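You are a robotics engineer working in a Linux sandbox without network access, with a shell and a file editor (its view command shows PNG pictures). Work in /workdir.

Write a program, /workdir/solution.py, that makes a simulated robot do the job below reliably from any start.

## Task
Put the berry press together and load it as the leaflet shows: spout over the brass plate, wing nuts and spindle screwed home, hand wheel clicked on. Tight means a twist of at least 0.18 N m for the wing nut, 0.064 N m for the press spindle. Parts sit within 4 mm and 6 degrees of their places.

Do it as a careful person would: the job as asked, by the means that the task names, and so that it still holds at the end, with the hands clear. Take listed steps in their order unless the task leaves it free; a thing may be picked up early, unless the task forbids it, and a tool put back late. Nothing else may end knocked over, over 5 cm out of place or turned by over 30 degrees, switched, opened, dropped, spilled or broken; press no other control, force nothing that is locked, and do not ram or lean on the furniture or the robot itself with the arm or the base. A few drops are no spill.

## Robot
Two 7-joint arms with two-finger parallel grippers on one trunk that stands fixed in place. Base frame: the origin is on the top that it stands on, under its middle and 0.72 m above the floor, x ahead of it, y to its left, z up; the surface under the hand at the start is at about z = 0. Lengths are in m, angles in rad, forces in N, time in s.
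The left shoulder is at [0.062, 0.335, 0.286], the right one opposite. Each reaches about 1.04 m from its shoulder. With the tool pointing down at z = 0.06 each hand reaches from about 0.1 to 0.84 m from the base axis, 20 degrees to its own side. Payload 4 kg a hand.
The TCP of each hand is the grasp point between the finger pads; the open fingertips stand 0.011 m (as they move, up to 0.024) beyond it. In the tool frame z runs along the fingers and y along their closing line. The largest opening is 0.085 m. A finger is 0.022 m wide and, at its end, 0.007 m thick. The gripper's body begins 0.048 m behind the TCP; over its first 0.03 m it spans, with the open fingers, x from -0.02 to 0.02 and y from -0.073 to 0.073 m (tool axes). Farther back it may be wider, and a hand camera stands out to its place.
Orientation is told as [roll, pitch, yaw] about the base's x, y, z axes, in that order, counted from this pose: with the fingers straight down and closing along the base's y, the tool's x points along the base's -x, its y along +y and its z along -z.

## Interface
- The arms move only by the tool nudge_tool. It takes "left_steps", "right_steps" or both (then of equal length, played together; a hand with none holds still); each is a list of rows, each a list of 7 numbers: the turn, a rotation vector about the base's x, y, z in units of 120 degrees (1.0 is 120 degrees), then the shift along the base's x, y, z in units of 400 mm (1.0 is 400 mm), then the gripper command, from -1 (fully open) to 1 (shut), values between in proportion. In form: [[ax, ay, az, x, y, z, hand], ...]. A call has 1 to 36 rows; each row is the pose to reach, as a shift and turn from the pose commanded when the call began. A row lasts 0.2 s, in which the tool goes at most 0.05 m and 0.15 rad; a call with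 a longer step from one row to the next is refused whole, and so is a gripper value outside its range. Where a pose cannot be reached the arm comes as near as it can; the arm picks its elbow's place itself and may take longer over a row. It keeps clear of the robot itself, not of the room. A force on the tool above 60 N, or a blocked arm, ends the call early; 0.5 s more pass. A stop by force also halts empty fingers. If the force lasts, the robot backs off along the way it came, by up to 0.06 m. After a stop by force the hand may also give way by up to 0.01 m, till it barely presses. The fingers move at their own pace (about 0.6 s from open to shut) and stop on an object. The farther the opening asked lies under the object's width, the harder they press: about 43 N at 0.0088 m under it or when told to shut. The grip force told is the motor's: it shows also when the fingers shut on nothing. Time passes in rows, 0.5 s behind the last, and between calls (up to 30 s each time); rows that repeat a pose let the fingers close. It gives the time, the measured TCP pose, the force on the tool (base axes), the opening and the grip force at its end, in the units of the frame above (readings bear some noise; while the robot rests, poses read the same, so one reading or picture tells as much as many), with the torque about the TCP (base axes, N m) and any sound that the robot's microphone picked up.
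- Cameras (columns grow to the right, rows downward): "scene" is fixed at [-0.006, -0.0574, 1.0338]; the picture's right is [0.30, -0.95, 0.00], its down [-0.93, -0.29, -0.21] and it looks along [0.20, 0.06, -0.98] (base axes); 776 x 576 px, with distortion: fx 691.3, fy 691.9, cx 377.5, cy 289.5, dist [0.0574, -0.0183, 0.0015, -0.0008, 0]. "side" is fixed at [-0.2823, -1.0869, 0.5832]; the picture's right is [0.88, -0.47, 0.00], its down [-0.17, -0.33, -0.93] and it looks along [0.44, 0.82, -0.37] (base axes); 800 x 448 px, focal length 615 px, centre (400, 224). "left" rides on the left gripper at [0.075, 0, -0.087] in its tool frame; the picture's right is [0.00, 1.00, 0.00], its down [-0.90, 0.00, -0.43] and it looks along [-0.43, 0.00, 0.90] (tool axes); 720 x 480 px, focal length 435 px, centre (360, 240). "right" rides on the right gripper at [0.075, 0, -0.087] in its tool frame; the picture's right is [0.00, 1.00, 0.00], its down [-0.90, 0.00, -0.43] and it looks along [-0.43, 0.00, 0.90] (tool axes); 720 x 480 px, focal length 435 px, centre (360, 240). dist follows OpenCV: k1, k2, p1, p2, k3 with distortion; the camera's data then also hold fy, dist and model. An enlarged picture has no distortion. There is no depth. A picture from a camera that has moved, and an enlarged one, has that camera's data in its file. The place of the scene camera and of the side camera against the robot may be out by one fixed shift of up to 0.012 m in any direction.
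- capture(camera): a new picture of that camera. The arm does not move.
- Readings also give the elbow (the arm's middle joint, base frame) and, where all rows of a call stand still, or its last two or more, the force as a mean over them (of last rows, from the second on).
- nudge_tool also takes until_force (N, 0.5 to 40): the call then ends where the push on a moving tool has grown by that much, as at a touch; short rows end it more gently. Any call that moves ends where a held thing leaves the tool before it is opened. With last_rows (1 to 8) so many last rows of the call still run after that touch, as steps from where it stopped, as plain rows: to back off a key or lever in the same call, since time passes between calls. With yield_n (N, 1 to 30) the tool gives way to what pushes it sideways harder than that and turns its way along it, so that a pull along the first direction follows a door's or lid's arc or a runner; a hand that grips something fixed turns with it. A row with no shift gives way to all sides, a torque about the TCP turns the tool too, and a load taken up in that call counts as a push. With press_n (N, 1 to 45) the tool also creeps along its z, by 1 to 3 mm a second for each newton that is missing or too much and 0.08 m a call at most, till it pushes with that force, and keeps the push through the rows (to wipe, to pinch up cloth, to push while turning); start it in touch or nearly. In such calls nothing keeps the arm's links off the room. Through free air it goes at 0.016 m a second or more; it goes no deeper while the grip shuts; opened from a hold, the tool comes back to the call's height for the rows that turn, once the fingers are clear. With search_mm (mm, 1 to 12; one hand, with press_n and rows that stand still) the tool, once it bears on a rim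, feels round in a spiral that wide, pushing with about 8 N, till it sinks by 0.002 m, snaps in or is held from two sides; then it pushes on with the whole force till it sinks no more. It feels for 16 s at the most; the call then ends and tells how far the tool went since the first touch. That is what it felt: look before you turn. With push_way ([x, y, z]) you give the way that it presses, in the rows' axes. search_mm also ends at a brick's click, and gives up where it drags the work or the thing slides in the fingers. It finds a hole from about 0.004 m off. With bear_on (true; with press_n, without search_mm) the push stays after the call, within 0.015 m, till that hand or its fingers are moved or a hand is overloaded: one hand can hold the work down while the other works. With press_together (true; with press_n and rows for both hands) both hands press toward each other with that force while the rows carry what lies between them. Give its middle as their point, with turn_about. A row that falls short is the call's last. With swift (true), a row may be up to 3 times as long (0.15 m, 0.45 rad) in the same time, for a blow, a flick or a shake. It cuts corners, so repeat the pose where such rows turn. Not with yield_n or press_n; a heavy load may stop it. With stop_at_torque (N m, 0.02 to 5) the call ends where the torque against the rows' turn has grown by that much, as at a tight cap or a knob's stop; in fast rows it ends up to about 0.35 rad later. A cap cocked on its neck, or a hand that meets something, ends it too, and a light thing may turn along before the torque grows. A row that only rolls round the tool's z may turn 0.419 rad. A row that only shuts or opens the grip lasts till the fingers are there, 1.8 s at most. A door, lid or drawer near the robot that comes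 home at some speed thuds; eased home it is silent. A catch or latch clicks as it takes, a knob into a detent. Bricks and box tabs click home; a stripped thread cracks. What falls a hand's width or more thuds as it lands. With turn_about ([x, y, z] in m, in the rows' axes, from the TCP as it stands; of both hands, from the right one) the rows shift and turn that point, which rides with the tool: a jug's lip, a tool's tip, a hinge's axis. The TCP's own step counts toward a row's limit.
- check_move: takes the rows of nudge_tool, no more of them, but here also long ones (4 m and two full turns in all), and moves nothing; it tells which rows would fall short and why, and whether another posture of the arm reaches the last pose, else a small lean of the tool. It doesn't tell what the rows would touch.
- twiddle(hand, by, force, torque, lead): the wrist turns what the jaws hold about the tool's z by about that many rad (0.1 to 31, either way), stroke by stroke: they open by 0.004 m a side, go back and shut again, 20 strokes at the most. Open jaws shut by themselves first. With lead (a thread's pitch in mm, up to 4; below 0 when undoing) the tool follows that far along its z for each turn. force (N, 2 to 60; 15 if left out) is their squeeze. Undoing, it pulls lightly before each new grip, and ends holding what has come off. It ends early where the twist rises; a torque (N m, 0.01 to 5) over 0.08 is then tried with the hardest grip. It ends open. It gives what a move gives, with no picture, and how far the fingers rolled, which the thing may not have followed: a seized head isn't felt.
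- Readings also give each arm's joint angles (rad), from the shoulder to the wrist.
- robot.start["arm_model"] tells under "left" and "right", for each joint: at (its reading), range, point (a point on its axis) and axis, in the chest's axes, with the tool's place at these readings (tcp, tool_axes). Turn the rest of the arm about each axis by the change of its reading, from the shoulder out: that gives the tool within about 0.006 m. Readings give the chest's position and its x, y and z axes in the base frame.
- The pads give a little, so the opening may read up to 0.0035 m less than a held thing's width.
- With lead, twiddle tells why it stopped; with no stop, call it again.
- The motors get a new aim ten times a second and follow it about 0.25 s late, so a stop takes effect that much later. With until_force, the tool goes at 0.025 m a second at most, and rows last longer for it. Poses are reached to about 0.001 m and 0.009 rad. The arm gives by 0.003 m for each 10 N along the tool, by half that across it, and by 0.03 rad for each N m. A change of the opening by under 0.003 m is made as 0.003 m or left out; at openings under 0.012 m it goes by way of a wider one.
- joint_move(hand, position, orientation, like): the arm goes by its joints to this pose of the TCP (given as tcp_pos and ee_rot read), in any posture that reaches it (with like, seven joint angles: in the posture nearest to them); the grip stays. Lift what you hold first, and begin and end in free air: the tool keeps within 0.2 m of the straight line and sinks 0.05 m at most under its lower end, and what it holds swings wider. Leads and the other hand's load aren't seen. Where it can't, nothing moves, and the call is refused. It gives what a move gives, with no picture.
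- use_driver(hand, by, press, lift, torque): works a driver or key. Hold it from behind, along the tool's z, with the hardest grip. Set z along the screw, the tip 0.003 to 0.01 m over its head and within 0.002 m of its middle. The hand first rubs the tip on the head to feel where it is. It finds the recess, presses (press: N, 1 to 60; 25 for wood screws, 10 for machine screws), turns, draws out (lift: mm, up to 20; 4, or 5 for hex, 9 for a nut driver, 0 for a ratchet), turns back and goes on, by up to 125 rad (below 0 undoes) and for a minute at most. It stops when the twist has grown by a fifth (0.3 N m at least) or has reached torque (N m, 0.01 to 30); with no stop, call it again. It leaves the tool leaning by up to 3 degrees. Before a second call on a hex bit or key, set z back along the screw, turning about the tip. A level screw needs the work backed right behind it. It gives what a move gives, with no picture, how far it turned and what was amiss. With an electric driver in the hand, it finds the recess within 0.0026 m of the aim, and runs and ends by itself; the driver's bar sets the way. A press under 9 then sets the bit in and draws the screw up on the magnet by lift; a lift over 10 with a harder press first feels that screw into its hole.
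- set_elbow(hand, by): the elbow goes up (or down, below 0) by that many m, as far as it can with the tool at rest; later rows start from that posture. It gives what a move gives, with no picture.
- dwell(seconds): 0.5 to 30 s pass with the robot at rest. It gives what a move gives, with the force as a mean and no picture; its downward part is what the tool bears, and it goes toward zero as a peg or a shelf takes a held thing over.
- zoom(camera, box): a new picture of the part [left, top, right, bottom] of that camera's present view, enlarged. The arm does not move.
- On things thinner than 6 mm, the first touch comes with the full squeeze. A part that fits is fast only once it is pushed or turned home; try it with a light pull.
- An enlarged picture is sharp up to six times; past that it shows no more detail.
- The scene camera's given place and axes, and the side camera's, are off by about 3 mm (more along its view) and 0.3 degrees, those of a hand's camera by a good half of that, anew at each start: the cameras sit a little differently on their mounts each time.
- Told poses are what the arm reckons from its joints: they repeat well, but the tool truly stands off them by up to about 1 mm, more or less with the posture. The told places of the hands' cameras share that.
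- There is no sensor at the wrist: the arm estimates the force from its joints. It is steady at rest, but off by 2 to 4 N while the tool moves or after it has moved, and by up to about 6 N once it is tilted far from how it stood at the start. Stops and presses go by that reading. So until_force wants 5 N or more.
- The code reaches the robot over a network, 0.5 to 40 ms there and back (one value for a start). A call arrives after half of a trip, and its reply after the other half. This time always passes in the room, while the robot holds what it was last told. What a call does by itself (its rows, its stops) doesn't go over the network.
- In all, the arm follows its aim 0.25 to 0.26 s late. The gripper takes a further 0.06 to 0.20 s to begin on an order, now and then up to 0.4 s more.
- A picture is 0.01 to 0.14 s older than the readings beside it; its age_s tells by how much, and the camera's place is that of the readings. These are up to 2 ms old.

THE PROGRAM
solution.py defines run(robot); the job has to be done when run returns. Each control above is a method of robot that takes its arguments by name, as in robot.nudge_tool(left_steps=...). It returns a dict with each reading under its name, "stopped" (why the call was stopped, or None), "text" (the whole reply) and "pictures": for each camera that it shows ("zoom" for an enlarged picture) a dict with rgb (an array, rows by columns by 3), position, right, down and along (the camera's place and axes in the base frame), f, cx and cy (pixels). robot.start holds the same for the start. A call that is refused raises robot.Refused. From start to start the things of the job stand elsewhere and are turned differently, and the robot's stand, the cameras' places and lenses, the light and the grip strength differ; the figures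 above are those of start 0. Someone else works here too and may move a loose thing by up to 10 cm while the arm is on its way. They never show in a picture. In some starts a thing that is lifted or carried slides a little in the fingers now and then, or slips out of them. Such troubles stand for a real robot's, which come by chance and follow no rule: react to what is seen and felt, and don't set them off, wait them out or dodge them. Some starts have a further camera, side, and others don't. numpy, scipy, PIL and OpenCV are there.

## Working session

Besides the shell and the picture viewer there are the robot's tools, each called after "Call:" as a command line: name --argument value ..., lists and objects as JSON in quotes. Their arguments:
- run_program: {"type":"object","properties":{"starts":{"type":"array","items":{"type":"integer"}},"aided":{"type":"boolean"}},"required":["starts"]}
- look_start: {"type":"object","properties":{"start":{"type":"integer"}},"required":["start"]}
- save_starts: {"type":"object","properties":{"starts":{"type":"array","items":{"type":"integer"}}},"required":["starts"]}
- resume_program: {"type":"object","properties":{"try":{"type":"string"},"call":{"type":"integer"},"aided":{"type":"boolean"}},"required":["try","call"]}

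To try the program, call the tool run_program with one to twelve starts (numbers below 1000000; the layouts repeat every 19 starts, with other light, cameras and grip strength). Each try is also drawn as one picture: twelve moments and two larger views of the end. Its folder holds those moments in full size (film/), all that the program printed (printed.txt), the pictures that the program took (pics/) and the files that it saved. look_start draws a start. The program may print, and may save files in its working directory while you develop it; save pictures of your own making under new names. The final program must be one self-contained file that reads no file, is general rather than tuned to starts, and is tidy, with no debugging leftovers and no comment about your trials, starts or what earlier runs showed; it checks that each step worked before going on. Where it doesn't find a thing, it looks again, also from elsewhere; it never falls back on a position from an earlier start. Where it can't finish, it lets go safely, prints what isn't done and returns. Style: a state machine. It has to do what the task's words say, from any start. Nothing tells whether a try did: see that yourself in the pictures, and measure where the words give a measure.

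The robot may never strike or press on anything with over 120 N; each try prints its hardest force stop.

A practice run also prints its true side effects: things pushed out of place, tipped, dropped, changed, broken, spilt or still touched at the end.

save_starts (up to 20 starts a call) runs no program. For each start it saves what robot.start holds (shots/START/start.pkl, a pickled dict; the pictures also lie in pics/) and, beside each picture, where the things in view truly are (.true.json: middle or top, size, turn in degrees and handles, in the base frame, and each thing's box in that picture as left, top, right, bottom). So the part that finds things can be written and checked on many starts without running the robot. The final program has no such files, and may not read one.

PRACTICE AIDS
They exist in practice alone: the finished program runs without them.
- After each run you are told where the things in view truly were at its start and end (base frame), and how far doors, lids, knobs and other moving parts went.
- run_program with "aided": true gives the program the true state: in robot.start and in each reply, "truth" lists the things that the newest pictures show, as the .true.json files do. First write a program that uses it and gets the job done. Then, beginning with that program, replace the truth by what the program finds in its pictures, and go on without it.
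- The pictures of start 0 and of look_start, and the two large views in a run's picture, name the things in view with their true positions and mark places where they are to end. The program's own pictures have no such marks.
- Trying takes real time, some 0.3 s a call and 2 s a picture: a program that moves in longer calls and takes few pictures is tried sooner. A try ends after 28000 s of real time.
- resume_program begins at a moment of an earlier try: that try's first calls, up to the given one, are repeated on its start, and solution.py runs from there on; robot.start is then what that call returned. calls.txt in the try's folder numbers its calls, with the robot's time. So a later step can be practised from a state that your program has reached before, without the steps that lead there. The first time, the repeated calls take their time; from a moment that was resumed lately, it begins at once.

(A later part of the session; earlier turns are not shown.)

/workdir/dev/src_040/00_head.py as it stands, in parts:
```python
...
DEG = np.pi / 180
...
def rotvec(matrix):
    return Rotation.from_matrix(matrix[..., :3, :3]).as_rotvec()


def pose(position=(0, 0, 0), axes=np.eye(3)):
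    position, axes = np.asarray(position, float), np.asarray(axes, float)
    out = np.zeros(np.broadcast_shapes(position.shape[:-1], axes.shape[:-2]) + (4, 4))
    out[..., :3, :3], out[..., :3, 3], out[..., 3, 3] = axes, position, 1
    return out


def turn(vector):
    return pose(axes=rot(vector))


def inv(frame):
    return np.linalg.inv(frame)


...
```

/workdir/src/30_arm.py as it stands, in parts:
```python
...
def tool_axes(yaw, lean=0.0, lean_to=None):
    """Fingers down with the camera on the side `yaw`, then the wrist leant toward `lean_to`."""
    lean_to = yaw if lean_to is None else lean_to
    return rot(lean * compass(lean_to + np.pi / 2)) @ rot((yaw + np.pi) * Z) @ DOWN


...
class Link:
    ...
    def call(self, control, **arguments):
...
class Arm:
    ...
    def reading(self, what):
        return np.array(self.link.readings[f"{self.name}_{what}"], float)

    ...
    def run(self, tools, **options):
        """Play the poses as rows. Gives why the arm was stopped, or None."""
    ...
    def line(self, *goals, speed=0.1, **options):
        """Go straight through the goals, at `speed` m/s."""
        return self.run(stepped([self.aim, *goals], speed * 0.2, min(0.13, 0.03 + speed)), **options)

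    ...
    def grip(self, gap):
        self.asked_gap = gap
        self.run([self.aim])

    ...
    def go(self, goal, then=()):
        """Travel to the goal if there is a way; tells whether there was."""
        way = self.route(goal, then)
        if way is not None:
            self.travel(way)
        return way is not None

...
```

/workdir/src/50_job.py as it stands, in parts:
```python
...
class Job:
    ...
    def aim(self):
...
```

Call:
run_program --starts '[105,106,107,108,109,110,111,112,113,114,115,116]'

```text
start 105: the program ran to its end; ended at 1070 s after 727 calls; force stops 0; side effects: none; picture: runs/041_start105/film.png
truly, at the start (base frame, m): press foot middle [0.318, -0.02, 0.07], turned 144.0 degrees; juice pan middle [0.378, 0.22, 0.022], turned -25.0 degrees; strainer plate middle [0.209, 0.206, 0.017], turned -92.0 degrees; slatted cage middle [0.204, 0.368, 0.036], turned -101.0 degrees; berry pouch middle [0.252, -0.192, 0.028], turned 78.0 degrees; press plate middle [0.173, -0.375, 0.012], turned -27.0 degrees; thrust block middle [0.189, -0.301, 0.011], turned 66.0 degrees; press yoke middle [0.327, -0.35, 0.019], turned 99.0 degrees; wing nut middle [0.351, -0.152, 0.007], turned -169.0 degrees; wing nut middle [0.509, -0.278, 0.012], turned -44.0 degrees; press spindle middle [0.428, -0.42, 0.015], turned -135.0 degrees; hand wheel middle [0.319, 0.365, 0.016], turned -173.0 degrees; right berry press parts board middle [0.357, -0.295, 0.019], turned -90.0 degrees; berry press leaflet middle [0.622, -0.03, 0.133], turned -90.0 degrees; left berry press parts board middle [0.348, 0.235, 0.005], turned -94.0 degrees
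truly, at the end (base frame, m): press foot middle [0.318, -0.02, 0.07], turned 144.0 degrees; juice pan middle [0.322, -0.015, 0.026], turned 144.0 degrees; strainer plate middle [0.315, -0.026, 0.025], turned -77.0 degrees; slatted cage middle [0.315, -0.025, 0.052], turned -136.0 degrees; berry pouch middle [0.313, -0.026, 0.05], turned 96.0 degrees; press plate middle [0.316, -0.025, 0.08], turned 41.0 degrees; thrust block middle [0.315, -0.025, 0.089], turned -6.0 degrees; press yoke middle [0.315, -0.025, 0.121], turned 144.0 degrees; wing nut middle [0.258, 0.015, 0.133], turned -145.0 degrees; wing nut middle [0.37, -0.066, 0.133], turned -125.0 degrees; press spindle middle [0.315, -0.025, 0.137], turned 126.0 degrees; hand wheel middle [0.315, -0.025, 0.169], turned 24.0 degrees; right berry press parts board middle [0.357, -0.295, 0.019], turned -90.0 degrees
Setback: the wing nut cannot be passed on and has to be put down.
The press is together and loaded.

start 106: the program ran to its end; ended at 977 s after 690 calls; force stops 0; side effects: none; picture: runs/041_start106/film.png
truly, at the start (base frame, m): press foot middle [0.404, -0.02, 0.07], turned 19.0 degrees; juice pan middle [0.407, 0.171, 0.022], turned -145.0 degrees; strainer plate middle [0.246, 0.147, 0.017], turned -6.0 degrees; slatted cage middle [0.247, 0.359, 0.037], turned 32.0 degrees; berry pouch middle [0.217, -0.231, 0.028], turned 1.0 degrees; press plate middle [0.25, -0.314, 0.022], turned -98.0 degrees; thrust block middle [0.175, -0.385, 0.011], turned -36.0 degrees; press yoke middle [0.377, -0.422, 0.019], turned -68.0 degrees; wing nut middle [0.427, -0.197, 0.012], turned 114.0 degrees; wing nut middle [0.48, -0.358, 0.02], turned -41.0 degrees; press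 spindle middle [0.42, -0.315, 0.022], turned -73.0 degrees; hand wheel middle [0.389, 0.335, 0.019], turned -119.0 degrees; berry press leaflet middle [0.622, -0.03, 0.133], turned -90.0 degrees; right berry press parts board middle [0.345, -0.32, 0.019], turned -98.0 degrees; left berry press parts board middle [0.34, 0.219, 0.005], turned -90.0 degrees
truly, at the end (base frame, m): press foot middle [0.404, -0.02, 0.07], turned 19.0 degrees; juice pan middle [0.406, -0.026, 0.026], turned 18.0 degrees; strainer plate middle [0.403, -0.014, 0.025], turned -25.0 degrees; slatted cage middle [0.402, -0.013, 0.052], turned 3.0 degrees; berry pouch middle [0.4, -0.013, 0.05], turned 44.0 degrees; press plate middle [0.402, -0.012, 0.08], turned -58.0 degrees; thrust block middle [0.403, -0.012, 0.089], turned -14.0 degrees; press yoke middle [0.4, -0.013, 0.121], turned -162.0 degrees; wing nut middle [0.336, -0.035, 0.133], turned -122.0 degrees; wing nut middle [0.467, 0.009, 0.133], turned 134.0 degrees; press spindle middle [0.4, -0.013, 0.137], turned -13.0 degrees; hand wheel middle [0.4, -0.013, 0.169], turned -168.0 degrees; right berry press parts board middle [0.345, -0.32, 0.019], turned -98.0 degrees
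The press is together and loaded.

start 107: the program ran to its end; ended at 943 s after 653 calls; force stops 0; side effects: none; picture: runs/041_start107/film.png
truly, at the start (base frame, m): press foot middle [0.28, -0.023, 0.07], turned 79.0 degrees; juice pan middle [0.431, 0.179, 0.022], turned -147.0 degrees; strainer plate middle [0.258, 0.162, 0.017], turned 28.0 degrees; slatted cage middle [0.213, 0.318, 0.037], turned 100.0 degrees; berry pouch middle [0.176, -0.224, 0.018], turned 169.0 degrees; press plate middle [0.167, -0.414, 0.012], turned 9.0 degrees; thrust block middle [0.187, -0.306, 0.011], turned -77.0 degrees; press yoke middle [0.342, -0.295, 0.019], turned -90.0 degrees; wing nut middle [0.391, -0.209, 0.02], turned -45.0 degrees; wing nut middle [0.456, -0.243, 0.02], turned -142.0 degrees; press spindle middle [0.352, -0.169, 0.015], turned 47.0 degrees; hand wheel middle [0.5, 0.325, 0.019], turned 148.0 degrees; berry press leaflet middle [0.621, -0.02, 0.133], turned -90.0 degrees; right berry press parts board middle [0.357, -0.295, 0.019], turned -90.0 degrees; left berry press parts board middle [0.365, 0.229, 0.005], turned -92.0 degrees
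truly, at the end (base frame, m): press foot middle [0.279, -0.023, 0.07], turned 79.0 degrees; juice pan middle [0.285, -0.025, 0.026], turned 79.0 degrees; strainer plate middle [0.274, -0.023, 0.025], turned 13.0 degrees; slatted cage middle [0.274, -0.023, 0.052], turned -171.0 degrees; berry pouch middle [0.271, -0.021, 0.05], turned 172.0 degrees; press plate middle [0.274, -0.021, 0.08], turned 120.0 degrees; thrust block middle [0.273, -0.021, 0.089], turned -158.0 degrees; press yoke middle [0.272, -0.021, 0.121], turned -101.0 degrees; wing nut middle [0.259, -0.089, 0.133], turned 154.0 degrees; wing nut middle [0.286, 0.046, 0.133], turned -8.0 degrees; press spindle middle [0.272, -0.021, 0.137], turned 119.0 degrees; hand wheel middle [0.272, -0.021, 0.169], turned 64.0 degrees; right berry press parts board middle [0.357, -0.295, 0.019], turned -90.0 degrees
The press is together and loaded.

start 108: the program ran to its end; ended at 1176 s after 799 calls; force stops 0; side effects: none; picture: runs/041_start108/film.png
truly, at the start (base frame, m): press foot middle [0.402, -0.087, 0.07], turned 94.0 degrees; juice pan middle [0.422, 0.139, 0.022], turned -147.0 degrees; strainer plate middle [0.187, 0.208, 0.013], turned -1.0 degrees; slatted cage middle [0.239, 0.338, 0.036], turned 25.0 degrees; berry pouch middle [0.167, -0.301, 0.018], turned 3.0 degrees; press plate middle [0.252, -0.386, 0.022], turned 64.0 degrees; thrust block middle [0.236, -0.48, 0.016], turned -47.0 degrees; press yoke middle [0.374, -0.374, 0.019], turned -69.0 degrees; wing nut middle [0.524, -0.41, 0.007], turned -86.0 degrees; wing nut middle [0.484, -0.242, 0.02], turned -154.0 degrees; press spindle middle [0.52, -0.34, 0.016], turned 45.0 degrees; hand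 wheel middle [0.396, 0.317, 0.016], turned -167.0 degrees; berry press leaflet middle [0.622, -0.08, 0.133], turned -90.0 degrees; left berry press parts board middle [0.356, 0.189, 0.005], turned -92.0 degrees; right berry press parts board middle [0.357, -0.345, 0.019], turned -90.0 degrees
truly, at the end (base frame, m): press foot middle [0.402, -0.087, 0.07], turned 94.0 degrees; juice pan middle [0.408, -0.087, 0.026], turned 95.0 degrees; strainer plate middle [0.395, -0.088, 0.025], turned 21.0 degrees; slatted cage middle [0.395, -0.089, 0.052], turned -34.0 degrees; berry pouch middle [0.394, -0.087, 0.05], turned -116.0 degrees; press plate middle [0.395, -0.088, 0.08], turned 141.0 degrees; thrust block middle [0.395, -0.087, 0.089], turned 86.0 degrees; press yoke middle [0.396, -0.088, 0.121], turned 94.0 degrees; wing nut middle [0.401, -0.156, 0.133], turned 42.0 degrees; wing nut middle [0.39, -0.018, 0.133], turned 65.0 degrees; press spindle middle [0.396, -0.088, 0.137], turned 110.0 degrees; hand wheel middle [0.396, -0.088, 0.169], turned 91.0 degrees; right berry press parts board middle [0.357, -0.345, 0.019], turned -90.0 degrees
Setback: the left arm did not arrive (stopped in row 5 (left hand): the held thing left the tool; the commanded pose is now the measured one).
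Setback: the left arm did not arrive (stopped in row 16 (left hand): the held thing left the tool; the commanded pose is now the measured one).
The press is together and loaded.

start 109: the program ran to its end; ended at 1185 s after 798 calls; force stops 0; side effects: none; picture: runs/041_start109/film.png
truly, at the start (base frame, m): press foot middle [0.308, -0.041, 0.07], turned 160.0 degrees; juice pan middle [0.413, 0.173, 0.022], turned -148.0 degrees; strainer plate middle [0.202, 0.167, 0.017], turned 163.0 degrees; slatted cage middle [0.196, 0.356, 0.035], turned -128.0 degrees; berry pouch middle [0.181, -0.192, 0.018], turned 83.0 degrees; press plate middle [0.172, -0.4, 0.012], turned 38.0 degrees; thrust block middle [0.276, -0.36, 0.021], turned -80.0 degrees; press yoke middle [0.397, -0.424, 0.017], turned 12.0 degrees; wing nut middle [0.38, -0.335, 0.02], turned 135.0 degrees; wing nut middle [0.488, -0.353, 0.02], turned -101.0 degrees; press spindle middle [0.368, -0.147, 0.011], turned 123.0 degrees; hand wheel middle [0.404, 0.355, 0.015], turned -2.0 degrees; right berry press parts board middle [0.357, -0.295, 0.019], turned -90.0 degrees; left berry press parts board middle [0.348, 0.225, 0.005], turned -93.0 degrees; berry press leaflet middle [0.626, -0.035, 0.133], turned -91.0 degrees
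truly, at the end (base frame, m): press foot middle [0.308, -0.041, 0.07], turned 160.0 degrees; juice pan middle [0.31, -0.035, 0.026], turned 159.0 degrees; strainer plate middle [0.306, -0.047, 0.025], turned 133.0 degrees; slatted cage middle [0.306, -0.047, 0.052], turned -80.0 degrees; berry pouch middle [0.305, -0.047, 0.05], turned 107.0 degrees; press plate middle [0.307, -0.047, 0.08], turned 135.0 degrees; thrust block middle [0.307, -0.047, 0.089], turned -67.0 degrees; press yoke middle [0.305, -0.048, 0.121], turned -20.0 degrees; wing nut middle [0.24, -0.024, 0.133], turned -21.0 degrees; wing nut middle [0.37, -0.071, 0.133], turned 55.0 degrees; press spindle middle [0.305, -0.048, 0.137], turned 168.0 degrees; hand wheel middle [0.305, -0.048, 0.169], turned 0.0 degrees; right berry press parts board middle [0.357, -0.295, 0.019], turned -90.0 degrees
Setback: the strainer plate did not come up with the hand.
Setback: the press spindle did not come up with the hand.
The press is together and loaded.

start 110: the program ran to its end; ended at 1111 s after 760 calls; force stops 0; side effects: none; picture: runs/041_start110/film.png
truly, at the start (base frame, m): press foot middle [0.373, -0.041, 0.07], turned -80.0 degrees; juice pan middle [0.431, 0.192, 0.022], turned -144.0 degrees; strainer plate middle [0.209, 0.194, 0.015], turned 24.0 degrees; slatted cage middle [0.253, 0.349, 0.04], turned -132.0 degrees; berry pouch middle [0.172, -0.284, 0.018], turned -171.0 degrees; press plate middle [0.269, -0.309, 0.022], turned -89.0 degrees; thrust block middle [0.235, -0.457, 0.011], turned 169.0 degrees; press yoke middle [0.349, -0.299, 0.019], turned -89.0 degrees; wing nut middle [0.469, -0.27, 0.02], turned 66.0 degrees; wing nut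 middle [0.388, -0.179, 0.02], turned -3.0 degrees; press spindle middle [0.51, -0.34, 0.015], turned 44.0 degrees; hand wheel middle [0.368, 0.326, 0.019], turned 142.0 degrees; berry press leaflet middle [0.622, -0.03, 0.133], turned -90.0 degrees; right berry press parts board middle [0.364, -0.299, 0.019], turned -89.0 degrees; left berry press parts board middle [0.363, 0.239, 0.005], turned -89.0 degrees
truly, at the end (base frame, m): press foot middle [0.372, -0.041, 0.07], turned -80.0 degrees; juice pan middle [0.366, -0.041, 0.026], turned -79.0 degrees; strainer plate middle [0.378, -0.04, 0.025], turned -9.0 degrees; slatted cage middle [0.378, -0.04, 0.052], turned 174.0 degrees; berry pouch middle [0.378, -0.04, 0.05], turned 135.0 degrees; press plate middle [0.378, -0.04, 0.08], turned -26.0 degrees; thrust block middle [0.378, -0.04, 0.089], turned -59.0 degrees; press yoke middle [0.379, -0.041, 0.121], turned -80.0 degrees; wing nut middle [0.366, 0.028, 0.133], turned 155.0 degrees; wing nut middle [0.391, -0.108, 0.133], turned -133.0 degrees; press spindle middle [0.379, -0.041, 0.137], turned -42.0 degrees; hand wheel middle [0.379, -0.041, 0.169], turned 87.0 degrees; right berry press parts board middle [0.364, -0.299, 0.019], turned -89.0 degrees; left berry press parts board middle [0.363, 0.239, 0.005], turned -89.0 degrees
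Setback: the berry pouch is no longer where it was seen.
Setback: the press yoke does not sit right.
Setback: the wing nut cannot be passed on and has to be put down.
The press is together and loaded.

start 111: the program ran to its end; ended at 1136 s after 786 calls; force stops 0; side effects: none; picture: runs/041_start111/film.png
truly, at the start (base frame, m): press foot middle [0.351, -0.021, 0.07], turned -100.0 degrees; juice pan middle [0.419, 0.188, 0.022], turned -149.0 degrees; strainer plate middle [0.241, 0.171, 0.017], turned 71.0 degrees; slatted cage middle [0.231, 0.374, 0.036], turned -118.0 degrees; berry pouch middle [0.163, -0.208, 0.018], turned 63.0 degrees; press plate middle [0.262, -0.303, 0.022], turned -90.0 degrees; thrust block middle [0.231, -0.374, 0.021], turned 147.0 degrees; press yoke middle [0.356, -0.326, 0.019], turned -98.0 degrees; wing nut middle [0.365, -0.151, 0.008], turned 9.0 degrees; wing nut middle [0.484, -0.248, 0.02], turned 64.0 degrees; press spindle middle [0.463, -0.361, 0.022], turned 111.0 degrees; hand wheel middle [0.494, 0.317, 0.019], turned -96.0 degrees; right berry press parts board middle [0.357, -0.295, 0.019], turned -90.0 degrees; berry press leaflet middle [0.621, -0.056, 0.133], turned -89.0 degrees; left berry press parts board middle [0.355, 0.241, 0.005], turned -94.0 degrees
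truly, at the end (base frame, m): press foot middle [0.351, -0.021, 0.07], turned -100.0 degrees; juice pan middle [0.345, -0.02, 0.026], turned -101.0 degrees; strainer plate middle [0.357, -0.023, 0.025], turned 61.0 degrees; slatted cage middle [0.358, -0.023, 0.052], turned 144.0 degrees; berry pouch middle [0.359, -0.022, 0.05], turned 68.0 degrees; press plate middle [0.359, -0.022, 0.08], turned -51.0 degrees; thrust block middle [0.36, -0.022, 0.089], turned -146.0 degrees; press yoke middle [0.358, -0.023, 0.121], turned -100.0 degrees; wing nut middle [0.346, -0.09, 0.133], turned 54.0 degrees; wing nut middle [0.37, 0.045, 0.133], turned 146.0 degrees; press spindle middle [0.358, -0.023, 0.137], turned 61.0 degrees; hand wheel middle [0.358, -0.023, 0.169], turned -147.0 degrees; right berry press parts board middle [0.357, -0.295, 0.019], turned -90.0 degrees; left berry press parts board middle [0.355, 0.241, 0.005], turned -94.0 degrees
Setback: the strainer plate did not come up with the hand.
Setback: the hand wheel did not come up with the hand.
The press is together and loaded.

start 112: the program ran to its end; ended at 1196 s after 806 calls; force stops 0; side effects: none; picture: runs/041_start112/film.png
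truly, at the start (base frame, m): press foot middle [0.343, -0.052, 0.07], turned 79.0 degrees; juice pan middle [0.408, 0.144, 0.022], turned 58.0 degrees; strainer plate middle [0.2, 0.186, 0.014], turned -155.0 degrees; slatted cage middle [0.222, 0.366, 0.036], turned 4.0 degrees; berry pouch middle [0.17, -0.275, 0.018], turned -2.0 degrees; press plate middle [0.272, -0.297, 0.022], turned -89.0 degrees; thrust block middle [0.27, -0.402, 0.021], turned 139.0 degrees; press yoke middle [0.352, -0.288, 0.019], turned -89.0 degrees; wing nut middle [0.472, -0.195, 0.02], turned 86.0 degrees; wing nut middle [0.389, -0.404, 0.02], turned -130.0 degrees; press spindle middle [0.414, -0.348, 0.021], turned 76.0 degrees; hand wheel middle [0.46, 0.281, 0.019], turned -138.0 degrees; berry press leaflet middle [0.622, -0.03, 0.133], turned -90.0 degrees; right berry press parts board middle [0.367, -0.288, 0.019], turned -89.0 degrees; left berry press parts board middle [0.358, 0.225, 0.005], turned -92.0 degrees
truly, at the end (base frame, m): press foot middle [0.343, -0.052, 0.07], turned 79.0 degrees; juice pan middle [0.348, -0.052, 0.026], turned 79.0 degrees; strainer plate middle [0.336, -0.05, 0.025], turned -169.0 degrees; slatted cage middle [0.336, -0.05, 0.052], turned -87.0 degrees; berry pouch middle [0.336, -0.051, 0.05], turned -114.0 degrees; press plate middle [0.337, -0.05, 0.08], turned -42.0 degrees; thrust block middle [0.337, -0.049, 0.089], turned -156.0 degrees; press yoke middle [0.336, -0.051, 0.121], turned -101.0 degrees; wing nut middle [0.324, -0.118, 0.133], turned 137.0 degrees; wing nut middle [0.349, 0.017, 0.133], turned -37.0 degrees; press spindle middle [0.336, -0.051, 0.137], turned -85.0 degrees; hand wheel middle [0.336, -0.051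, 0.169], turned 175.0 degrees; right berry press parts board middle [0.367, -0.288, 0.019], turned -89.0 degrees
Setback: the fingers met something on the way to the press spindle.
Setback: the right arm did not arrive (stopped in row 26 (right hand): the held thing left the tool; the commanded pose is now the measured one).
Setback: the press spindle is no longer where it was seen.
The press is together and loaded.

start 113: the program ran to its end; ended at 1046 s after 744 calls; force stops 0; side effects: none; picture: runs/041_start113/film.png
truly, at the start (base frame, m): press foot middle [0.247, 0.06, 0.07], turned -113.0 degrees; juice pan middle [0.431, 0.281, 0.022], turned -144.0 degrees; strainer plate middle [0.212, 0.246, 0.015], turned -24.0 degrees; slatted cage middle [0.208, 0.416, 0.037], turned 159.0 degrees; berry pouch middle [0.198, -0.123, 0.023], turned 46.0 degrees; press plate middle [0.262, -0.203, 0.022], turned -90.0 degrees; thrust block middle [0.22, -0.279, 0.021], turned -20.0 degrees; press yoke middle [0.351, -0.322, 0.018], turned 84.0 degrees; wing nut middle [0.434, -0.338, 0.007], turned 15.0 degrees; wing nut middle [0.462, -0.225, 0.02], turned 159.0 degrees; press spindle middle [0.346, -0.151, 0.021], turned 36.0 degrees; hand wheel middle [0.344, 0.438, 0.019], turned 121.0 degrees; berry press leaflet middle [0.622, 0.07, 0.133], turned -90.0 degrees; right berry press parts board middle [0.357, -0.195, 0.019], turned -90.0 degrees; left berry press parts board middle [0.362, 0.327, 0.005], turned -89.0 degrees
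truly, at the end (base frame, m): press foot middle [0.247, 0.06, 0.07], turned -113.0 degrees; juice pan middle [0.241, 0.063, 0.026], turned -113.0 degrees; strainer plate middle [0.253, 0.058, 0.025], turned -57.0 degrees; slatted cage middle [0.254, 0.057, 0.052], turned 36.0 degrees; berry pouch middle [0.254, 0.058, 0.05], turned 53.0 degrees; press plate middle [0.254, 0.057, 0.08], turned -69.0 degrees; thrust block middle [0.254, 0.057, 0.089], turned -19.0 degrees; press yoke middle [0.254, 0.058, 0.121], turned 67.0 degrees; wing nut middle [0.281, 0.121, 0.133], turned -117.0 degrees; wing nut middle [0.226, -0.006, 0.134], turned -65.0 degrees; press spindle middle [0.254, 0.058, 0.137], turned 18.0 degrees; hand wheel middle [0.254, 0.058, 0.169], turned 51.0 degrees; left berry press parts board middle [0.362, 0.327, 0.005], turned -89.0 degrees
Setback: the press plate is no longer where it was seen.
The press is together and loaded.

start 114: the program ran to its end; ended at 1237 s after 833 calls; force stops 0; side effects: none; picture: runs/041_start114/film.png
truly, at the start (base frame, m): press foot middle [0.298, -0.034, 0.07], turned -92.0 degrees; juice pan middle [0.364, 0.184, 0.022], turned 174.0 degrees; strainer plate middle [0.209, 0.131, 0.015], turned -17.0 degrees; slatted cage middle [0.215, 0.292, 0.04], turned 26.0 degrees; berry pouch middle [0.214, -0.212, 0.025], turned 1.0 degrees; press plate middle [0.168, -0.3, 0.012], turned -87.0 degrees; thrust block middle [0.244, -0.31, 0.021], turned 135.0 degrees; press yoke middle [0.392, -0.249, 0.019], turned 172.0 degrees; wing nut middle [0.313, -0.422, 0.02], turned 4.0 degrees; wing nut middle [0.392, -0.19, 0.01], turned -52.0 degrees; press spindle middle [0.476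, -0.336, 0.017], turned -22.0 degrees; hand wheel middle [0.486, 0.251, 0.019], turned 1.0 degrees; right berry press parts board middle [0.344, -0.315, 0.019], turned -103.0 degrees; berry press leaflet middle [0.623, -0.021, 0.133], turned -90.0 degrees; left berry press parts board middle [0.355, 0.239, 0.005], turned -88.0 degrees
truly, at the end (base frame, m): press foot middle [0.298, -0.034, 0.07], turned -92.0 degrees; juice pan middle [0.291, -0.034, 0.026], turned -92.0 degrees; strainer plate middle [0.305, -0.034, 0.025], turned -55.0 degrees; slatted cage middle [0.306, -0.034, 0.052], turned 50.0 degrees; berry pouch middle [0.303, -0.034, 0.05], turned -23.0 degrees; press plate middle [0.306, -0.034, 0.08], turned -164.0 degrees; thrust block middle [0.306, -0.034, 0.089], turned -172.0 degrees; press yoke middle [0.305, -0.033, 0.121], turned -91.0 degrees; wing nut middle [0.303, -0.103, 0.133], turned -121.0 degrees; wing nut middle [0.307, 0.035, 0.133], turned 71.0 degrees; press spindle middle [0.305, -0.033, 0.137], turned 29.0 degrees; hand wheel middle [0.305, -0.033, 0.169], turned -50.0 degrees; right berry press parts board middle [0.344, -0.315, 0.019], turned -103.0 degrees; left berry press parts board middle [0.355, 0.239, 0.005], turned -88.0 degrees
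Setback: the left arm did not arrive (stopped in row 4 (left hand): the held thing left the tool; the commanded pose is now the measured one).
Setback: the fingers did not close on the juice pan.
Setback: the right arm did not arrive (stopped in row 7 (right hand): the held thing left the tool; the commanded pose is now the measured one).
The press is together and loaded.

start 115: the program ran to its end; ended at 1050 s after 732 calls; force stops 0; side effects: none; picture: runs/041_start115/film.png
truly, at the start (base frame, m): press foot middle [0.214, 0.059, 0.07], turned -179.0 degrees; juice pan middle [0.38, 0.223, 0.022], turned -101.0 degrees; strainer plate middle [0.217, 0.226, 0.017], turned -175.0 degrees; slatted cage middle [0.164, 0.431, 0.036], turned -78.0 degrees; berry pouch middle [0.207, -0.084, 0.028], turned -23.0 degrees; press plate middle [0.195, -0.355, 0.012], turned 17.0 degrees; thrust block middle [0.13, -0.214, 0.011], turned 42.0 degrees; press yoke middle [0.435, -0.269, 0.019], turned 106.0 degrees; wing nut middle [0.276, -0.198, 0.02], turned 97.0 degrees; wing nut middle [0.263, -0.301, 0.02], turned -26.0 degrees; press spindle middle [0.332, -0.301, 0.019], turned -31.0 degrees; hand wheel middle [0.4, 0.403, 0.019], turned -90.0 degrees; berry press leaflet middle [0.572, 0.07, 0.133], turned -90.0 degrees; right berry press parts board middle [0.297, -0.19, 0.019], turned -90.0 degrees; left berry press parts board middle [0.31, 0.323, 0.005], turned -90.0 degrees
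truly, at the end (base frame, m): press foot middle [0.214, 0.06, 0.07], turned -179.0 degrees; juice pan middle [0.215, 0.066, 0.026], turned -179.0 degrees; strainer plate middle [0.214, 0.053, 0.025], turned 177.0 degrees; slatted cage middle [0.215, 0.053, 0.052], turned -107.0 degrees; berry pouch middle [0.214, 0.053, 0.05], turned -29.0 degrees; press plate middle [0.215, 0.052, 0.08], turned -76.0 degrees; thrust block middle [0.216, 0.052, 0.089], turned -4.0 degrees; press yoke middle [0.214, 0.052, 0.121], turned -179.0 degrees; wing nut middle [0.283, 0.054, 0.133], turned -127.0 degrees; wing nut middle [0.145, 0.052, 0.133], turned 27.0 degrees; press spindle middle [0.214, 0.052, 0.137], turned 110.0 degrees; hand wheel middle [0.214, 0.052, 0.169], turned -158.0 degrees; left berry press parts board middle [0.31, 0.323, 0.005], turned -90.0 degrees
Setback: the wing nut is no longer where it was seen.
The press is together and loaded.

start 116: the program ran to its end; ended at 1009 s after 676 calls; force stops 0; side effects: none; picture: runs/041_start116/film.png
truly, at the start (base frame, m): press foot middle [0.317, 0.103, 0.07], turned -159.0 degrees; juice pan middle [0.37, 0.319, 0.022], turned -154.0 degrees; strainer plate middle [0.24, 0.277, 0.017], turned -88.0 degrees; slatted cage middle [0.186, 0.443, 0.036], turned 126.0 degrees; berry pouch middle [0.197, -0.058, 0.023], turned 56.0 degrees; press plate middle [0.165, -0.166, 0.012], turned 51.0 degrees; thrust block middle [0.201, -0.308, 0.011], turned 3.0 degrees; press yoke middle [0.325, -0.139, 0.019], turned -54.0 degrees; wing nut middle [0.453, -0.249, 0.02], turned 70.0 degrees; wing nut middle [0.432, -0.185, 0.02], turned -74.0 degrees; press spindle middle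 [0.496, 0.007, 0.013], turned 70.0 degrees; hand wheel middle [0.477, 0.479, 0.019], turned -32.0 degrees; berry press leaflet middle [0.622, 0.12, 0.133], turned -90.0 degrees; left berry press parts board middle [0.357, 0.383, 0.005], turned -87.0 degrees; right berry press parts board middle [0.357, -0.145, 0.019], turned -90.0 degrees
truly, at the end (base frame, m): press foot middle [0.317, 0.103, 0.07], turned -159.0 degrees; juice pan middle [0.316, 0.109, 0.026], turned -159.0 degrees; strainer plate middle [0.321, 0.097, 0.025], turned -108.0 degrees; slatted cage middle [0.321, 0.096, 0.052], turned -55.0 degrees; berry pouch middle [0.32, 0.096, 0.05], turned 99.0 degrees; press plate middle [0.321, 0.096, 0.08], turned 95.0 degrees; thrust block middle [0.321, 0.096, 0.089], turned 9.0 degrees; press yoke middle [0.319, 0.096, 0.121], turned 21.0 degrees; wing nut middle [0.384, 0.121, 0.133], turned -118.0 degrees; wing nut middle [0.255, 0.072, 0.133], turned 169.0 degrees; press spindle middle [0.319, 0.096, 0.137], turned -114.0 degrees; hand wheel middle [0.319, 0.096, 0.169], turned -144.0 degrees; left berry press parts board middle [0.357, 0.383, 0.005], turned -87.0 degrees
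Setback: the berry pouch is not to be seen in its place.
Setback: the berry pouch is not to be seen in its place.
The press is together and loaded.
```

View /workdir/runs/041_start113/film.png

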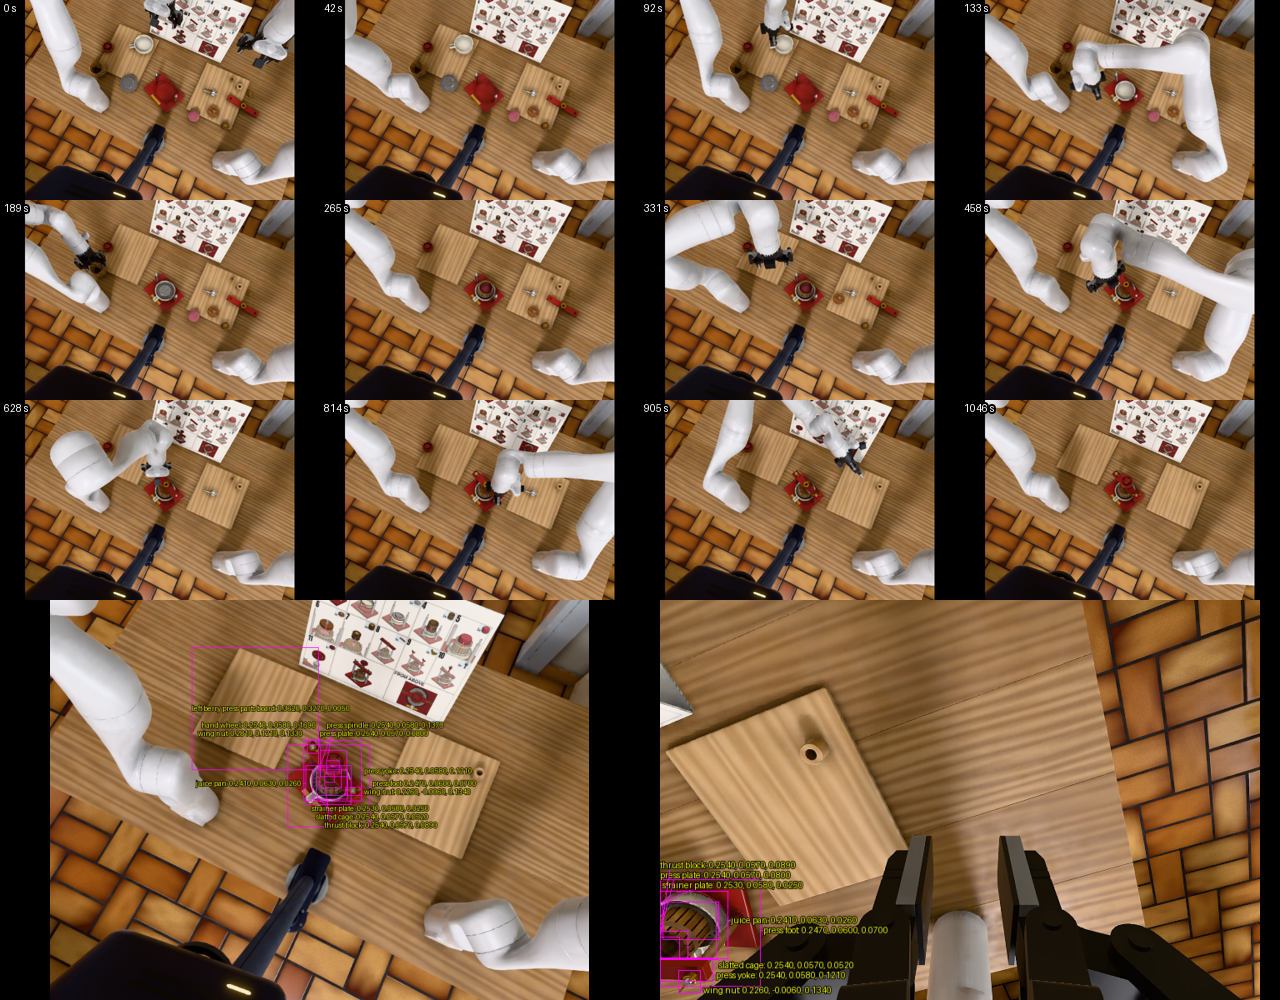

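```bash
cd /workdir
cd dev; cat raw.py; ls ../runs/041_start113; cat ../runs/041_start113/printed.txt | cut -c1-300; cat ../src/14_things.py
```

```text
"""pictures of a final-build run, by call number"""
from core import *
def pics(d):
    P=sorted((p for p in glob.glob(d+'/pics/*.png') if '/000_' not in p),key=lambda p:int(p.split('/')[-1].split('_')[0]))
    C=[l.split() for l in open(d+'/calls.txt')];return dict(zip([int(c[0]) for c in C if c[-1] in('zoom','capture')],P)),C
def cam(D): return pose(D['position'],rot(rotvec(np.column_stack([D['right'],D['down'],D['along']]))))
def vw(f,gap=85):
    D=load(f);return View(Picture(D),cam(D),[(finger_shape(gap),cam(D)@inv(CAMERA_MOUNT))])
if __name__=='__main__':
    pic,C=pics(sys.argv[1]);out=''
    for c in C[int(sys.argv[2])-1:int(sys.argv[3])]:
        n=int(c[0])
        if c[-1]=='zoom':
            j=json.load(open(pic[n][:-3]+'json'))
            out+=f" Z{n}" if j['position'][2]>.33 else f"\n{n} {c[1]} zoom f{j['f']:.0f} {np.round(j['position'],3)}"
        else: out+=' '+{'capture':'P','check_move':'.','nudge_tool':'n'}.get(c[-1],c[-1])
    print(out)
calls.txt
film
film.png
pics
printed.txt
solution.py
Setback: the press plate is no longer where it was seen.
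The press is together and loaded.
# ----------------------------------------------------------------------------
# The things of the job
# ----------------------------------------------------------------------------

# A tint weighs how much redder, yellower and lighter than the table a spot is, how busy it is, and
# whether its grain runs away from the robot. The last number is the threshold.
RED, PINK = (3, 0, 0.3, 0.5, 0, 0.8), (2.1, -3.4, -0.9, -0.5, 0, 0.6)
WHITE, STEEL = (-6, -2.8, -0.5, 0.6, 0, 1), (-4.8, -1.3, -1.4, 1.7, 0, 1)
BROWN, DARK = (4.3, -1, 0, 2, 0, 0.4), (-1.5, 0.3, -0.7, 2.9, 0, 1.1)
SLATS, BRASS = (0.1, 1.2, -0.2, 2.3, 0, 0.9), (-0.4, 2.3, 1.4, 1.5, 0, 1.5)
BORED, PINE = (0, 0, 0.5, 2, 0, 0.6), (0, 0.6, 0.7, 0.3, 0.8, -0.4)

ALL_ROUND = range(0, 360, 15)

# `tool` is the hand's pose in the part's axes. Only a `final` grip lets the part be put into the press.
Grip = collections.namedtuple("Grip", "width tool cost final")

# A thread takes `length` mm above its seat and is tight from a twist of `tight` N m on.
# The fingers clear the part's head all round at an opening of `span` mm, and tighten it in turns of `nip` rad,
# with the TCP `tcp` mm above the part's underside.
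Thread = collections.namedtuple("Thread", "pitch length tight span nip tcp")


def top_grips(width, floor, yaws=ALL_ROUND, leans=(0, 8, 16, 24, 32), offset=(0, 0), cost=0.0, final=True, pivot=8):
    """Grips from above across `width`, with the lowest corner of the fingertips at the height `floor`.

    The fingers lean about a point that lies `pivot` mm behind their tips.
    """
    grips = []
    for yaw, lean in itertools.product(yaws, sorted({side * lean * DEG for lean in leans for side in (-1, 1)})):
        tips = pose(MM * np.array([offset[0] - pivot * np.sin(lean), offset[1], floor + 11 * abs(np.sin(lean))]))
        tool = turn(yaw * DEG * Z) @ tips @ pose(axes=rot(lean * Y) @ DOWN) @ pose(-finger_reach(width) * MM * Z)
        grips.append(Grip(width, tool, cost + 0.8 * abs(lean) + 3 * lean ** 2, final))
    return grips


def side_grips(width, height, yaws=range(0, 360, 10), depths=(7, 4), offset=(0, 0), cost=0.0):
    """Grips from the side or from below, with the fingertips `depths` past the axis, to pass a part on or shift it."""
    grips = []
    for yaw, side, lean, depth in itertools.product(yaws, (-1, 1), range(45, 166, 15), depths):
        tool = pose(MM * np.array([*offset, height]), rot(yaw * DEG * Z) @ rot(side * lean * DEG * Y) @ DOWN)
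        grips.append(Grip(width, tool @ pose((depth - finger_reach(width)) * MM * Z),
                          cost + 2 - 0.1 * depth + abs(lean - 95) / 100, False))
    return grips


def pan_grips():
    """By the spout, or by the wall."""
    grips = top_grips(18, 9.5, [-90], offset=(66, 0)) + side_grips(18, 15, [90, 270], offset=(0, -68))
    return grips + [grip for y in (-49, 49) for grip in top_grips(5, 9.5, leans=(0, 12), offset=(0, y), cost=0.5)]


def yoke_grips():
    """Across the middle; across an end, or by its faces, where it has fallen over."""
    grips = top_grips(28, 2.5, (0, 180)) + top_grips(28, 5, (0, 180), cost=0.5)
    for x in (-45, 45):
        grips += side_grips(28, 6, (0, 180), offset=(x, 0))
        grips += [grip._replace(tool=pose(6 * MM * Z, rot(side * 90 * DEG * X)) @ grip.tool)
                  for side in (-1, 1) for grip in top_grips(12, -8, (0, 180), offset=(x, 0), cost=1.5, final=False)]
    return grips


def nut_grips():
    """Across the hub or the wing tips; by one wing where there is no more room."""
    grips = side_grips(35.8, 13.5, (90, 270), (7, 4, 1.5))
    for floor in (2, 4.5):
        grips += top_grips(16, floor, (0, 180), [0], cost=0.1 * floor)
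    for floor in (7, 9.5, 11.5):
        grips += top_grips(35.8, floor, (90, 270), [0], cost=0.1 * floor)
        grips += top_grips(35.8, floor - 2, (90, 270), (15, 30), cost=0.1 * floor, final=False)
    for x in (-13, 13):
        grips += top_grips(3.7, 11, (0, 180), (0, 15, 30, 45), offset=(x, 0), cost=1.5, final=False)
    return grips


class Thing:
    """Something on the table, how it looks, and where it was last seen.

    It looks the same after a turn by `period` degrees about its axis (0: after any turn).
    It stands within `askew` degrees of facing the robot.
    `grain` is the size in mm of the detail that would only mislead the search for its edges.
    """

    def __init__(self, name, shape, tint, period=0, tilts=(0,), askew=180, grain=0.3, by_hue=False,
                 least_share=0.42):
        self.name, self.shape, self.tint, self.period, self.tilts = name, shape, np.array(tint), period, tilts
        self.askew, self.grain, self.by_hue, self.least_share = askew, grain, by_hue, least_share
        self.free = UPRIGHT
        self.pose = None
        self.handled = False      # whether the fingers have been at it
        self.leads = []           # other poses in which it may have been seen, the likeliest first
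        self.missed_at = []       # where it was looked for in vain

    @property
    def centre(self):
        return apply(self.pose, self.shape.centre)

    @property
    def striking(self):
        """Whether it is unlikely to be taken for something else."""
        return tuple(self.tint) == RED or self.shape.radius > 0.2

    def lowest(self, poses):
        return apply(poses, self.shape.corners)[..., 2].min(-1)

    def guesses(self, about, spread, count, tumbled=False):
        """Poses in which it might lie with its middle near the point."""
        random = np.random.default_rng(1)
        fallen = (25, 50, 75, 90, 90, 105) + (160, 180) * self.handled
        tilts = random.choice(self.tilts + fallen * tumbled, count)
        yaws = np.linspace(-self.askew, self.askew, count, endpoint=False) * DEG
        axes = rot(compass(random.uniform(0, 2 * np.pi, count)) * tilts[:, None] * DEG) @ rot(np.outer(yaws, Z))
        return pose(about + random.normal(0, spread, (count, 3)) - axes @ self.shape.centre, axes)


class Part(Thing):
    """A part that goes into the press, centred on `base`, with its underside `height` mm above the table.

    It first meets its base `entry` mm above that. The fingers let go of it `fall` mm above that.
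    """

    def __init__(self, name, shape, tint, base, height, entry, grips, across=0, squeeze=9, fall=0, thread=None,
                 snaps=False, reversible=False, **looks):
        super().__init__(name, shape, tint, **looks)
        self.base, self.place, self.entry = base, pose((across * MM, 0, height * MM)), entry * MM
        self._grips, self.squeeze, self.thread, self.reversible = grips, squeeze, thread, reversible
        self.fall, self.snaps, self.free = fall * MM, snaps, ANY_WAY
        self.foot = getattr(base, "foot", base)
        self.fitted = False
        self.drags = 0            # how often it has been dragged toward the middle of the press
        self.lay_at = []          # where it lay each time it was picked up or pushed

    @property
    def grips(self):
        return self._grips

    @property
    def seat(self):
        """Its pose once it is in its place: on its base, and a little nearer to the middle of the press."""
        seat, base = self.foot.pose @ self.place, self.base
        if base is not self.foot:
            top = base.shape.corners[:, 2].max() * Z
            astray = apply(base.pose, top) - apply(self.foot.pose @ base.place, top)
            seat[:3, 3] += astray - np.clip(0.3 * astray, -0.4 * MM, 0.4 * MM)
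        return seat

    def misfit(self):
        """How far it lies beside and above its place, and by what angle it is off."""
        off = inv(self.seat) @ self.pose
        shift = apply(off, self.shape.centre) - self.shape.centre
        folds = 360 // self.period if self.period and not self.thread else 0
        askew = wrap(folds * heading(off[:3, 0])) / max(folds, 1)
        return np.hypot(*shift[:2]), shift[2], 0 if self.shape.rounded else np.hypot(angle(off[:3, 2], Z), askew)

    @property
    def seated(self):
        beside, above, askew = self.misfit()
        return np.hypot(beside, above) < (8 if self.fall else 3.2) * MM and askew < 5 * DEG

    @property
    def on_thread(self):
        beside, above, askew = self.misfit()
        return (bool(self.thread) and abs(above) < (self.thread.length + 2) * MM
                and beside < 2.5 * MM and askew < 7 * DEG)

    def could_rest(self, at, solids):
        """Whether, in this pose, it lies on the table or on the solids without being sunk in them."""
        points = apply(at, self.shape.skin)
        room = np.minimum(clearance(points[:, None], solids), points[:, 2])
        return np.mean(room < -2 * MM) < 0.15 and room.min() < 12 * MM

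    def visits(self, spots, within):
        """How often it has been picked up or pushed from within that distance of each spot."""
        return sum(np.linalg.norm((spots - before)[..., :2], axis=-1) < within for before in self.lay_at)

    def seen_at(self, at):
        upside_down = self.reversible and at[2, 2] < 0
        self.pose = at @ pose(2 * self.shape.centre, FLIP) if upside_down else at


class WingNut(Part):
    def __init__(self, foot, across):
        super().__init__("wing nut", nut_shape(), BRASS, foot, 124, 16, nut_grips(), across=across,
                         thread=Thread(1.25, 7.3, 0.18, 46, 0.2, 27.5), period=180, tilts=(0, 0, 25, 50, 90, 122))

    @property
    def grips(self):
        """Fallen over, it rests on a wing tip, so the fingertips have to go nearly down to what it lies on."""
        if self.pose[2, 2] > 0.4 or abs(self.pose[2, 0]) > 0.45:
            return self._grips
        tips = apply(self.pose, 13.5 * MM * Z)
        ground = inv(self.pose) @ pose((*tips[:2], self.lowest(self.pose)), rot(heading(self.pose[:3, 0]) * Z))
        low = top_grips(35.2, 0.5, (90, 270), [0], cost=1, final=False)
        low += top_grips(35.2, 0.3, (90, 270), (10, 18), cost=1.5, final=False, pivot=22)
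        return self._grips + [grip._replace(tool=ground @ grip.tool) for grip in low]


def press_parts(foot):
    """The parts in the order of the leaflet."""
    pan = Part("juice pan", pan_shape(), WHITE, foot, 14, 7, pan_grips(), period=360)
    strainer = Part("strainer plate", strainer_shape(), WHITE, pan, 18, 20,
                    top_grips(57.4, 5) + side_grips(57.4, 12, depths=[2]), tilts=(0, 10))
    cage = Part("slatted cage", cage_shape(), SLATS, strainer, 22, 16, top_grips(72.5, 36) + side_grips(72.5, 15),
                reversible=True, tilts=(0, 12), grain=0.5)
    pouch = Part("berry pouch", pouch_shape(), PINK, cage, 32, 50, top_grips(53, 23) + side_grips(53, 12),
                 squeeze=4, fall=29, reversible=True, tilts=(0, 20), grain=0.8, by_hue=True, least_share=0.3)
    plate = Part("press plate", plate_shape(), BROWN, cage, 68, 14, top_grips(14, 11.5) + side_grips(58, 5),
                 tilts=(0, 12))
    block = Part("thrust block", block_shape(), DARK, plate, 78, 14, top_grips(34, 7) + side_grips(34, 8),
                 tilts=(0, 15, 30))
    yoke = Part("press yoke", yoke_shape(), RED, foot, 112, 28, yoke_grips(), period=180, tilts=(0, 0, 10))
    nuts = [WingNut(foot, across) for across in (-POST, POST)]
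    spindle = Part("press spindle", spindle_shape(), STEEL, yoke, 102.5, 28,
                   top_grips(28, 42.5, leans=[0]) + side_grips(11.5, 24) + side_grips(11.5, 17)
                   + side_grips(28, 50, cost=2), thread=Thread(3, 9, 0.064, 36, 1.0, 66.5),
                   tilts=(0, 68, 79, 79, 90, 100), grain=0.5, least_share=0.27)
    wheel = Part("hand wheel", wheel_shape(), RED, spindle, 159, 13, top_grips(58, 1.5) + side_grips(58, 6.5),
                 snaps=True, tilts=(0, 15))
    return [pan, strainer, cage, pouch, plate, block, yoke, *nuts, spindle, wheel]
```

```bash
cd /workdir/dev; ls ../runs/041_start113/film | head -30; cat build.py; ls x*.py; python raw.py ../runs/041_start113 320 600 | cut -c1-220
```

```text
00_0s.png
01_42s.png
02_92s.png
03_133s.png
04_189s.png
05_265s.png
06_331s.png
07_458s.png
08_628s.png
09_814s.png
10_905s.png
11_1046s.png
"""build.py [final | RUNDIR CALL [experiment.py]]"""
import sys,glob,pickle,base64
s=''.join(open(f).read() for f in sorted(glob.glob('/workdir/src/*.py')))
a=sys.argv[1:]
if a[:1]!=['final']:
    s+=open('/workdir/dev/debug.py').read()
    if a and not a[0].endswith('.py'):
        F,S=pickle.load(open(a[0]+'/fits.pkl','rb'));st,L,V=pickle.load(open(a[0]+'/log.pkl','rb'))
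        n,name,snap=[x for x in S if x[0]<=int(a[1])][-1];print('resume',n,name)
        st=dict(st);[st.update({k:v for k,v in r.items() if k not in('truth','text')}) for c,_,r in L[:int(a[1])]]
        s+=f"import base64\nRESUME=pickle.loads(base64.b64decode({base64.b64encode(pickle.dumps((name,snap,st,int(a[1]))))!r}))\n"
    if a and a[-1].endswith('.py'): s+=open(a[-1]).read()
import os
s=s.replace('DROP=0;','DROP=%s;'%os.environ.get('DROP',0))
open('/workdir/solution.py','w').write(s);compile(s,'solution.py','exec')
x.py
x1.py
x102.py
x76.py
 n
321 415.5 zoom f459 [ 0.221 -0.02   0.283]
322 415.5 zoom f1484 [ 0.221 -0.02   0.282] n
324 417.1 zoom f459 [0.336 0.046 0.282]
325 417.1 zoom f1491 [0.336 0.046 0.282] . n . n Z330 n Z332 . n Z335 n Z337 . n n
341 438.1 zoom f435 [ 0.356 -0.264  0.16 ] n n
344 441.8 zoom f435 [ 0.357 -0.261  0.131] n . n
348 448.1 zoom f435 [0.282 0.126 0.264] n
350 449.4 zoom f435 [0.277 0.128 0.264] n P n n n . n Z358 Z359 n Z361 Z362 . n . n Z367 n Z369 . n . n
374 478.8 zoom f1430 [ 0.467 -0.415  0.203] n
376 480.3 zoom f1430 [ 0.501 -0.288  0.202] . n n
380 486.4 zoom f1258 [ 0.456 -0.414  0.144] n n
383 490.1 zoom f1093 [ 0.456 -0.414  0.112] n . n n
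388 500.6 zoom f1093 [ 0.441 -0.204  0.189] . n
391 505.6 zoom f1750 [0.514 0.036 0.116] n
393 507.0 zoom f1740 [ 0.515 -0.013  0.203] n n
396 510.4 zoom f1278 [ 0.513 -0.031  0.136] n n
399 514.3 zoom f1122 [ 0.514 -0.059  0.121] n n . n
404 522.7 zoom f1122 [ 0.514 -0.059  0.121] . n
407 528.2 zoom f1118 [0.272 0.196 0.264] n P n n n n n n n n n n n n n n n n n n n n n n n n n n n n n n n n n n n n n n n n n n n n n n n n n n n n n n n n n n n n n n n n n n n n n n n n n n n n . n
488 659.9 zoom f507 [0.25  0.044 0.327]
489 659.9 zoom f1513 [0.25  0.044 0.327] n
491 661.5 zoom f508 [0.365 0.11  0.327]
492 661.5 zoom f1513 [0.365 0.11  0.327] . n joint_move . n Z498 n Z500 . n
503 682.8 zoom f1430 [ 0.474 -0.143  0.215] n
505 684.4 zoom f1437 [ 0.54  -0.258  0.215] . n n
509 689.9 zoom f1253 [ 0.492 -0.156  0.157] n n
512 694.0 zoom f1105 [ 0.492 -0.156  0.127] n . n
516 702.2 zoom f1105 [ 0.157 -0.035  0.268] n
518 703.6 zoom f1127 [ 0.157 -0.035  0.27 ] n P n n n n n n n n n n n n n n n n n n n n n n n n n n n n n n n n n n n n n n n n n n n n n n n n n n n n n n n n n n n n n n n n n n n n n n n . n
594 831.3 zoom f471 [0.217 0.078 0.327]
595 831.3 zoom f1470 [0.217 0.078 0.327] n
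597 832.9 zoom f474 [ 0.311 -0.017  0.327]
598 833.0 zoom f1484 [ 0.311 -0.016  0.327] . n
```

```bash
cd /workdir; cat > dev/x113.py <<'EOF'
def EXPERIMENT(job):
    for t in job.scene.things: t.pose=None
    arm=job.scene.arms[1];job.arm=arm;arm.asked_gap=85
    def truth():
        r=job.link.call('capture',camera='right');return [t for t in r['truth'] if t['name'] in('wing nut','press yoke')]
    T=truth()
    for t in T: print({k:v for k,v in t.items() if k not in('box','handles')})
    for t in [t for t in T if t['name']=='wing nut']:
        c=np.array(t['centre']);yaw=[v for k,v in t.items() if k.startswith(('turn','yaw'))][0]*DEG
        tools=[pose((c[0],c[1],.1515),tool_axes(yaw+k*np.pi)) for k in (0,1)]
        tool=min(tools,key=arm.chain.strain);arm.asked_gap=46
        arm.line(pose((.26-arm.aim[2,3])*Z)@arm.aim)
        assert arm.go(pose(.09*Z)@tool,[tool]);print('down',arm.line(tool,speed=.025,until_force=8))
        m0=arm.reading('torque')[2];arm.grip(0);out=[f"gap {arm.gap:.1f}"]
        for k in range(8):
            arm.run([arm.aim@turn(.04*Z)]*2);out.append(f"{rotvec(inv(tool)@arm.tool)[2]/DEG:.1f}deg:{arm.reading('torque')[2]-m0:.2f}")
            if arm.reading('torque')[2]-m0>.4: break
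        m=arm.reading('torque')[2];arm.grip(46);print(c,*out,'drop',round(m-arm.reading('torque')[2],2))
        arm.line(pose(.09*Z)@arm.aim)
        for t in truth(): print('   ',{k:v for k,v in t.items() if k not in('box','handles','size')})
EOF
python dev/build.py runs/028_start64 481 dev/x113.py
```

```text
resume 481 pick
```

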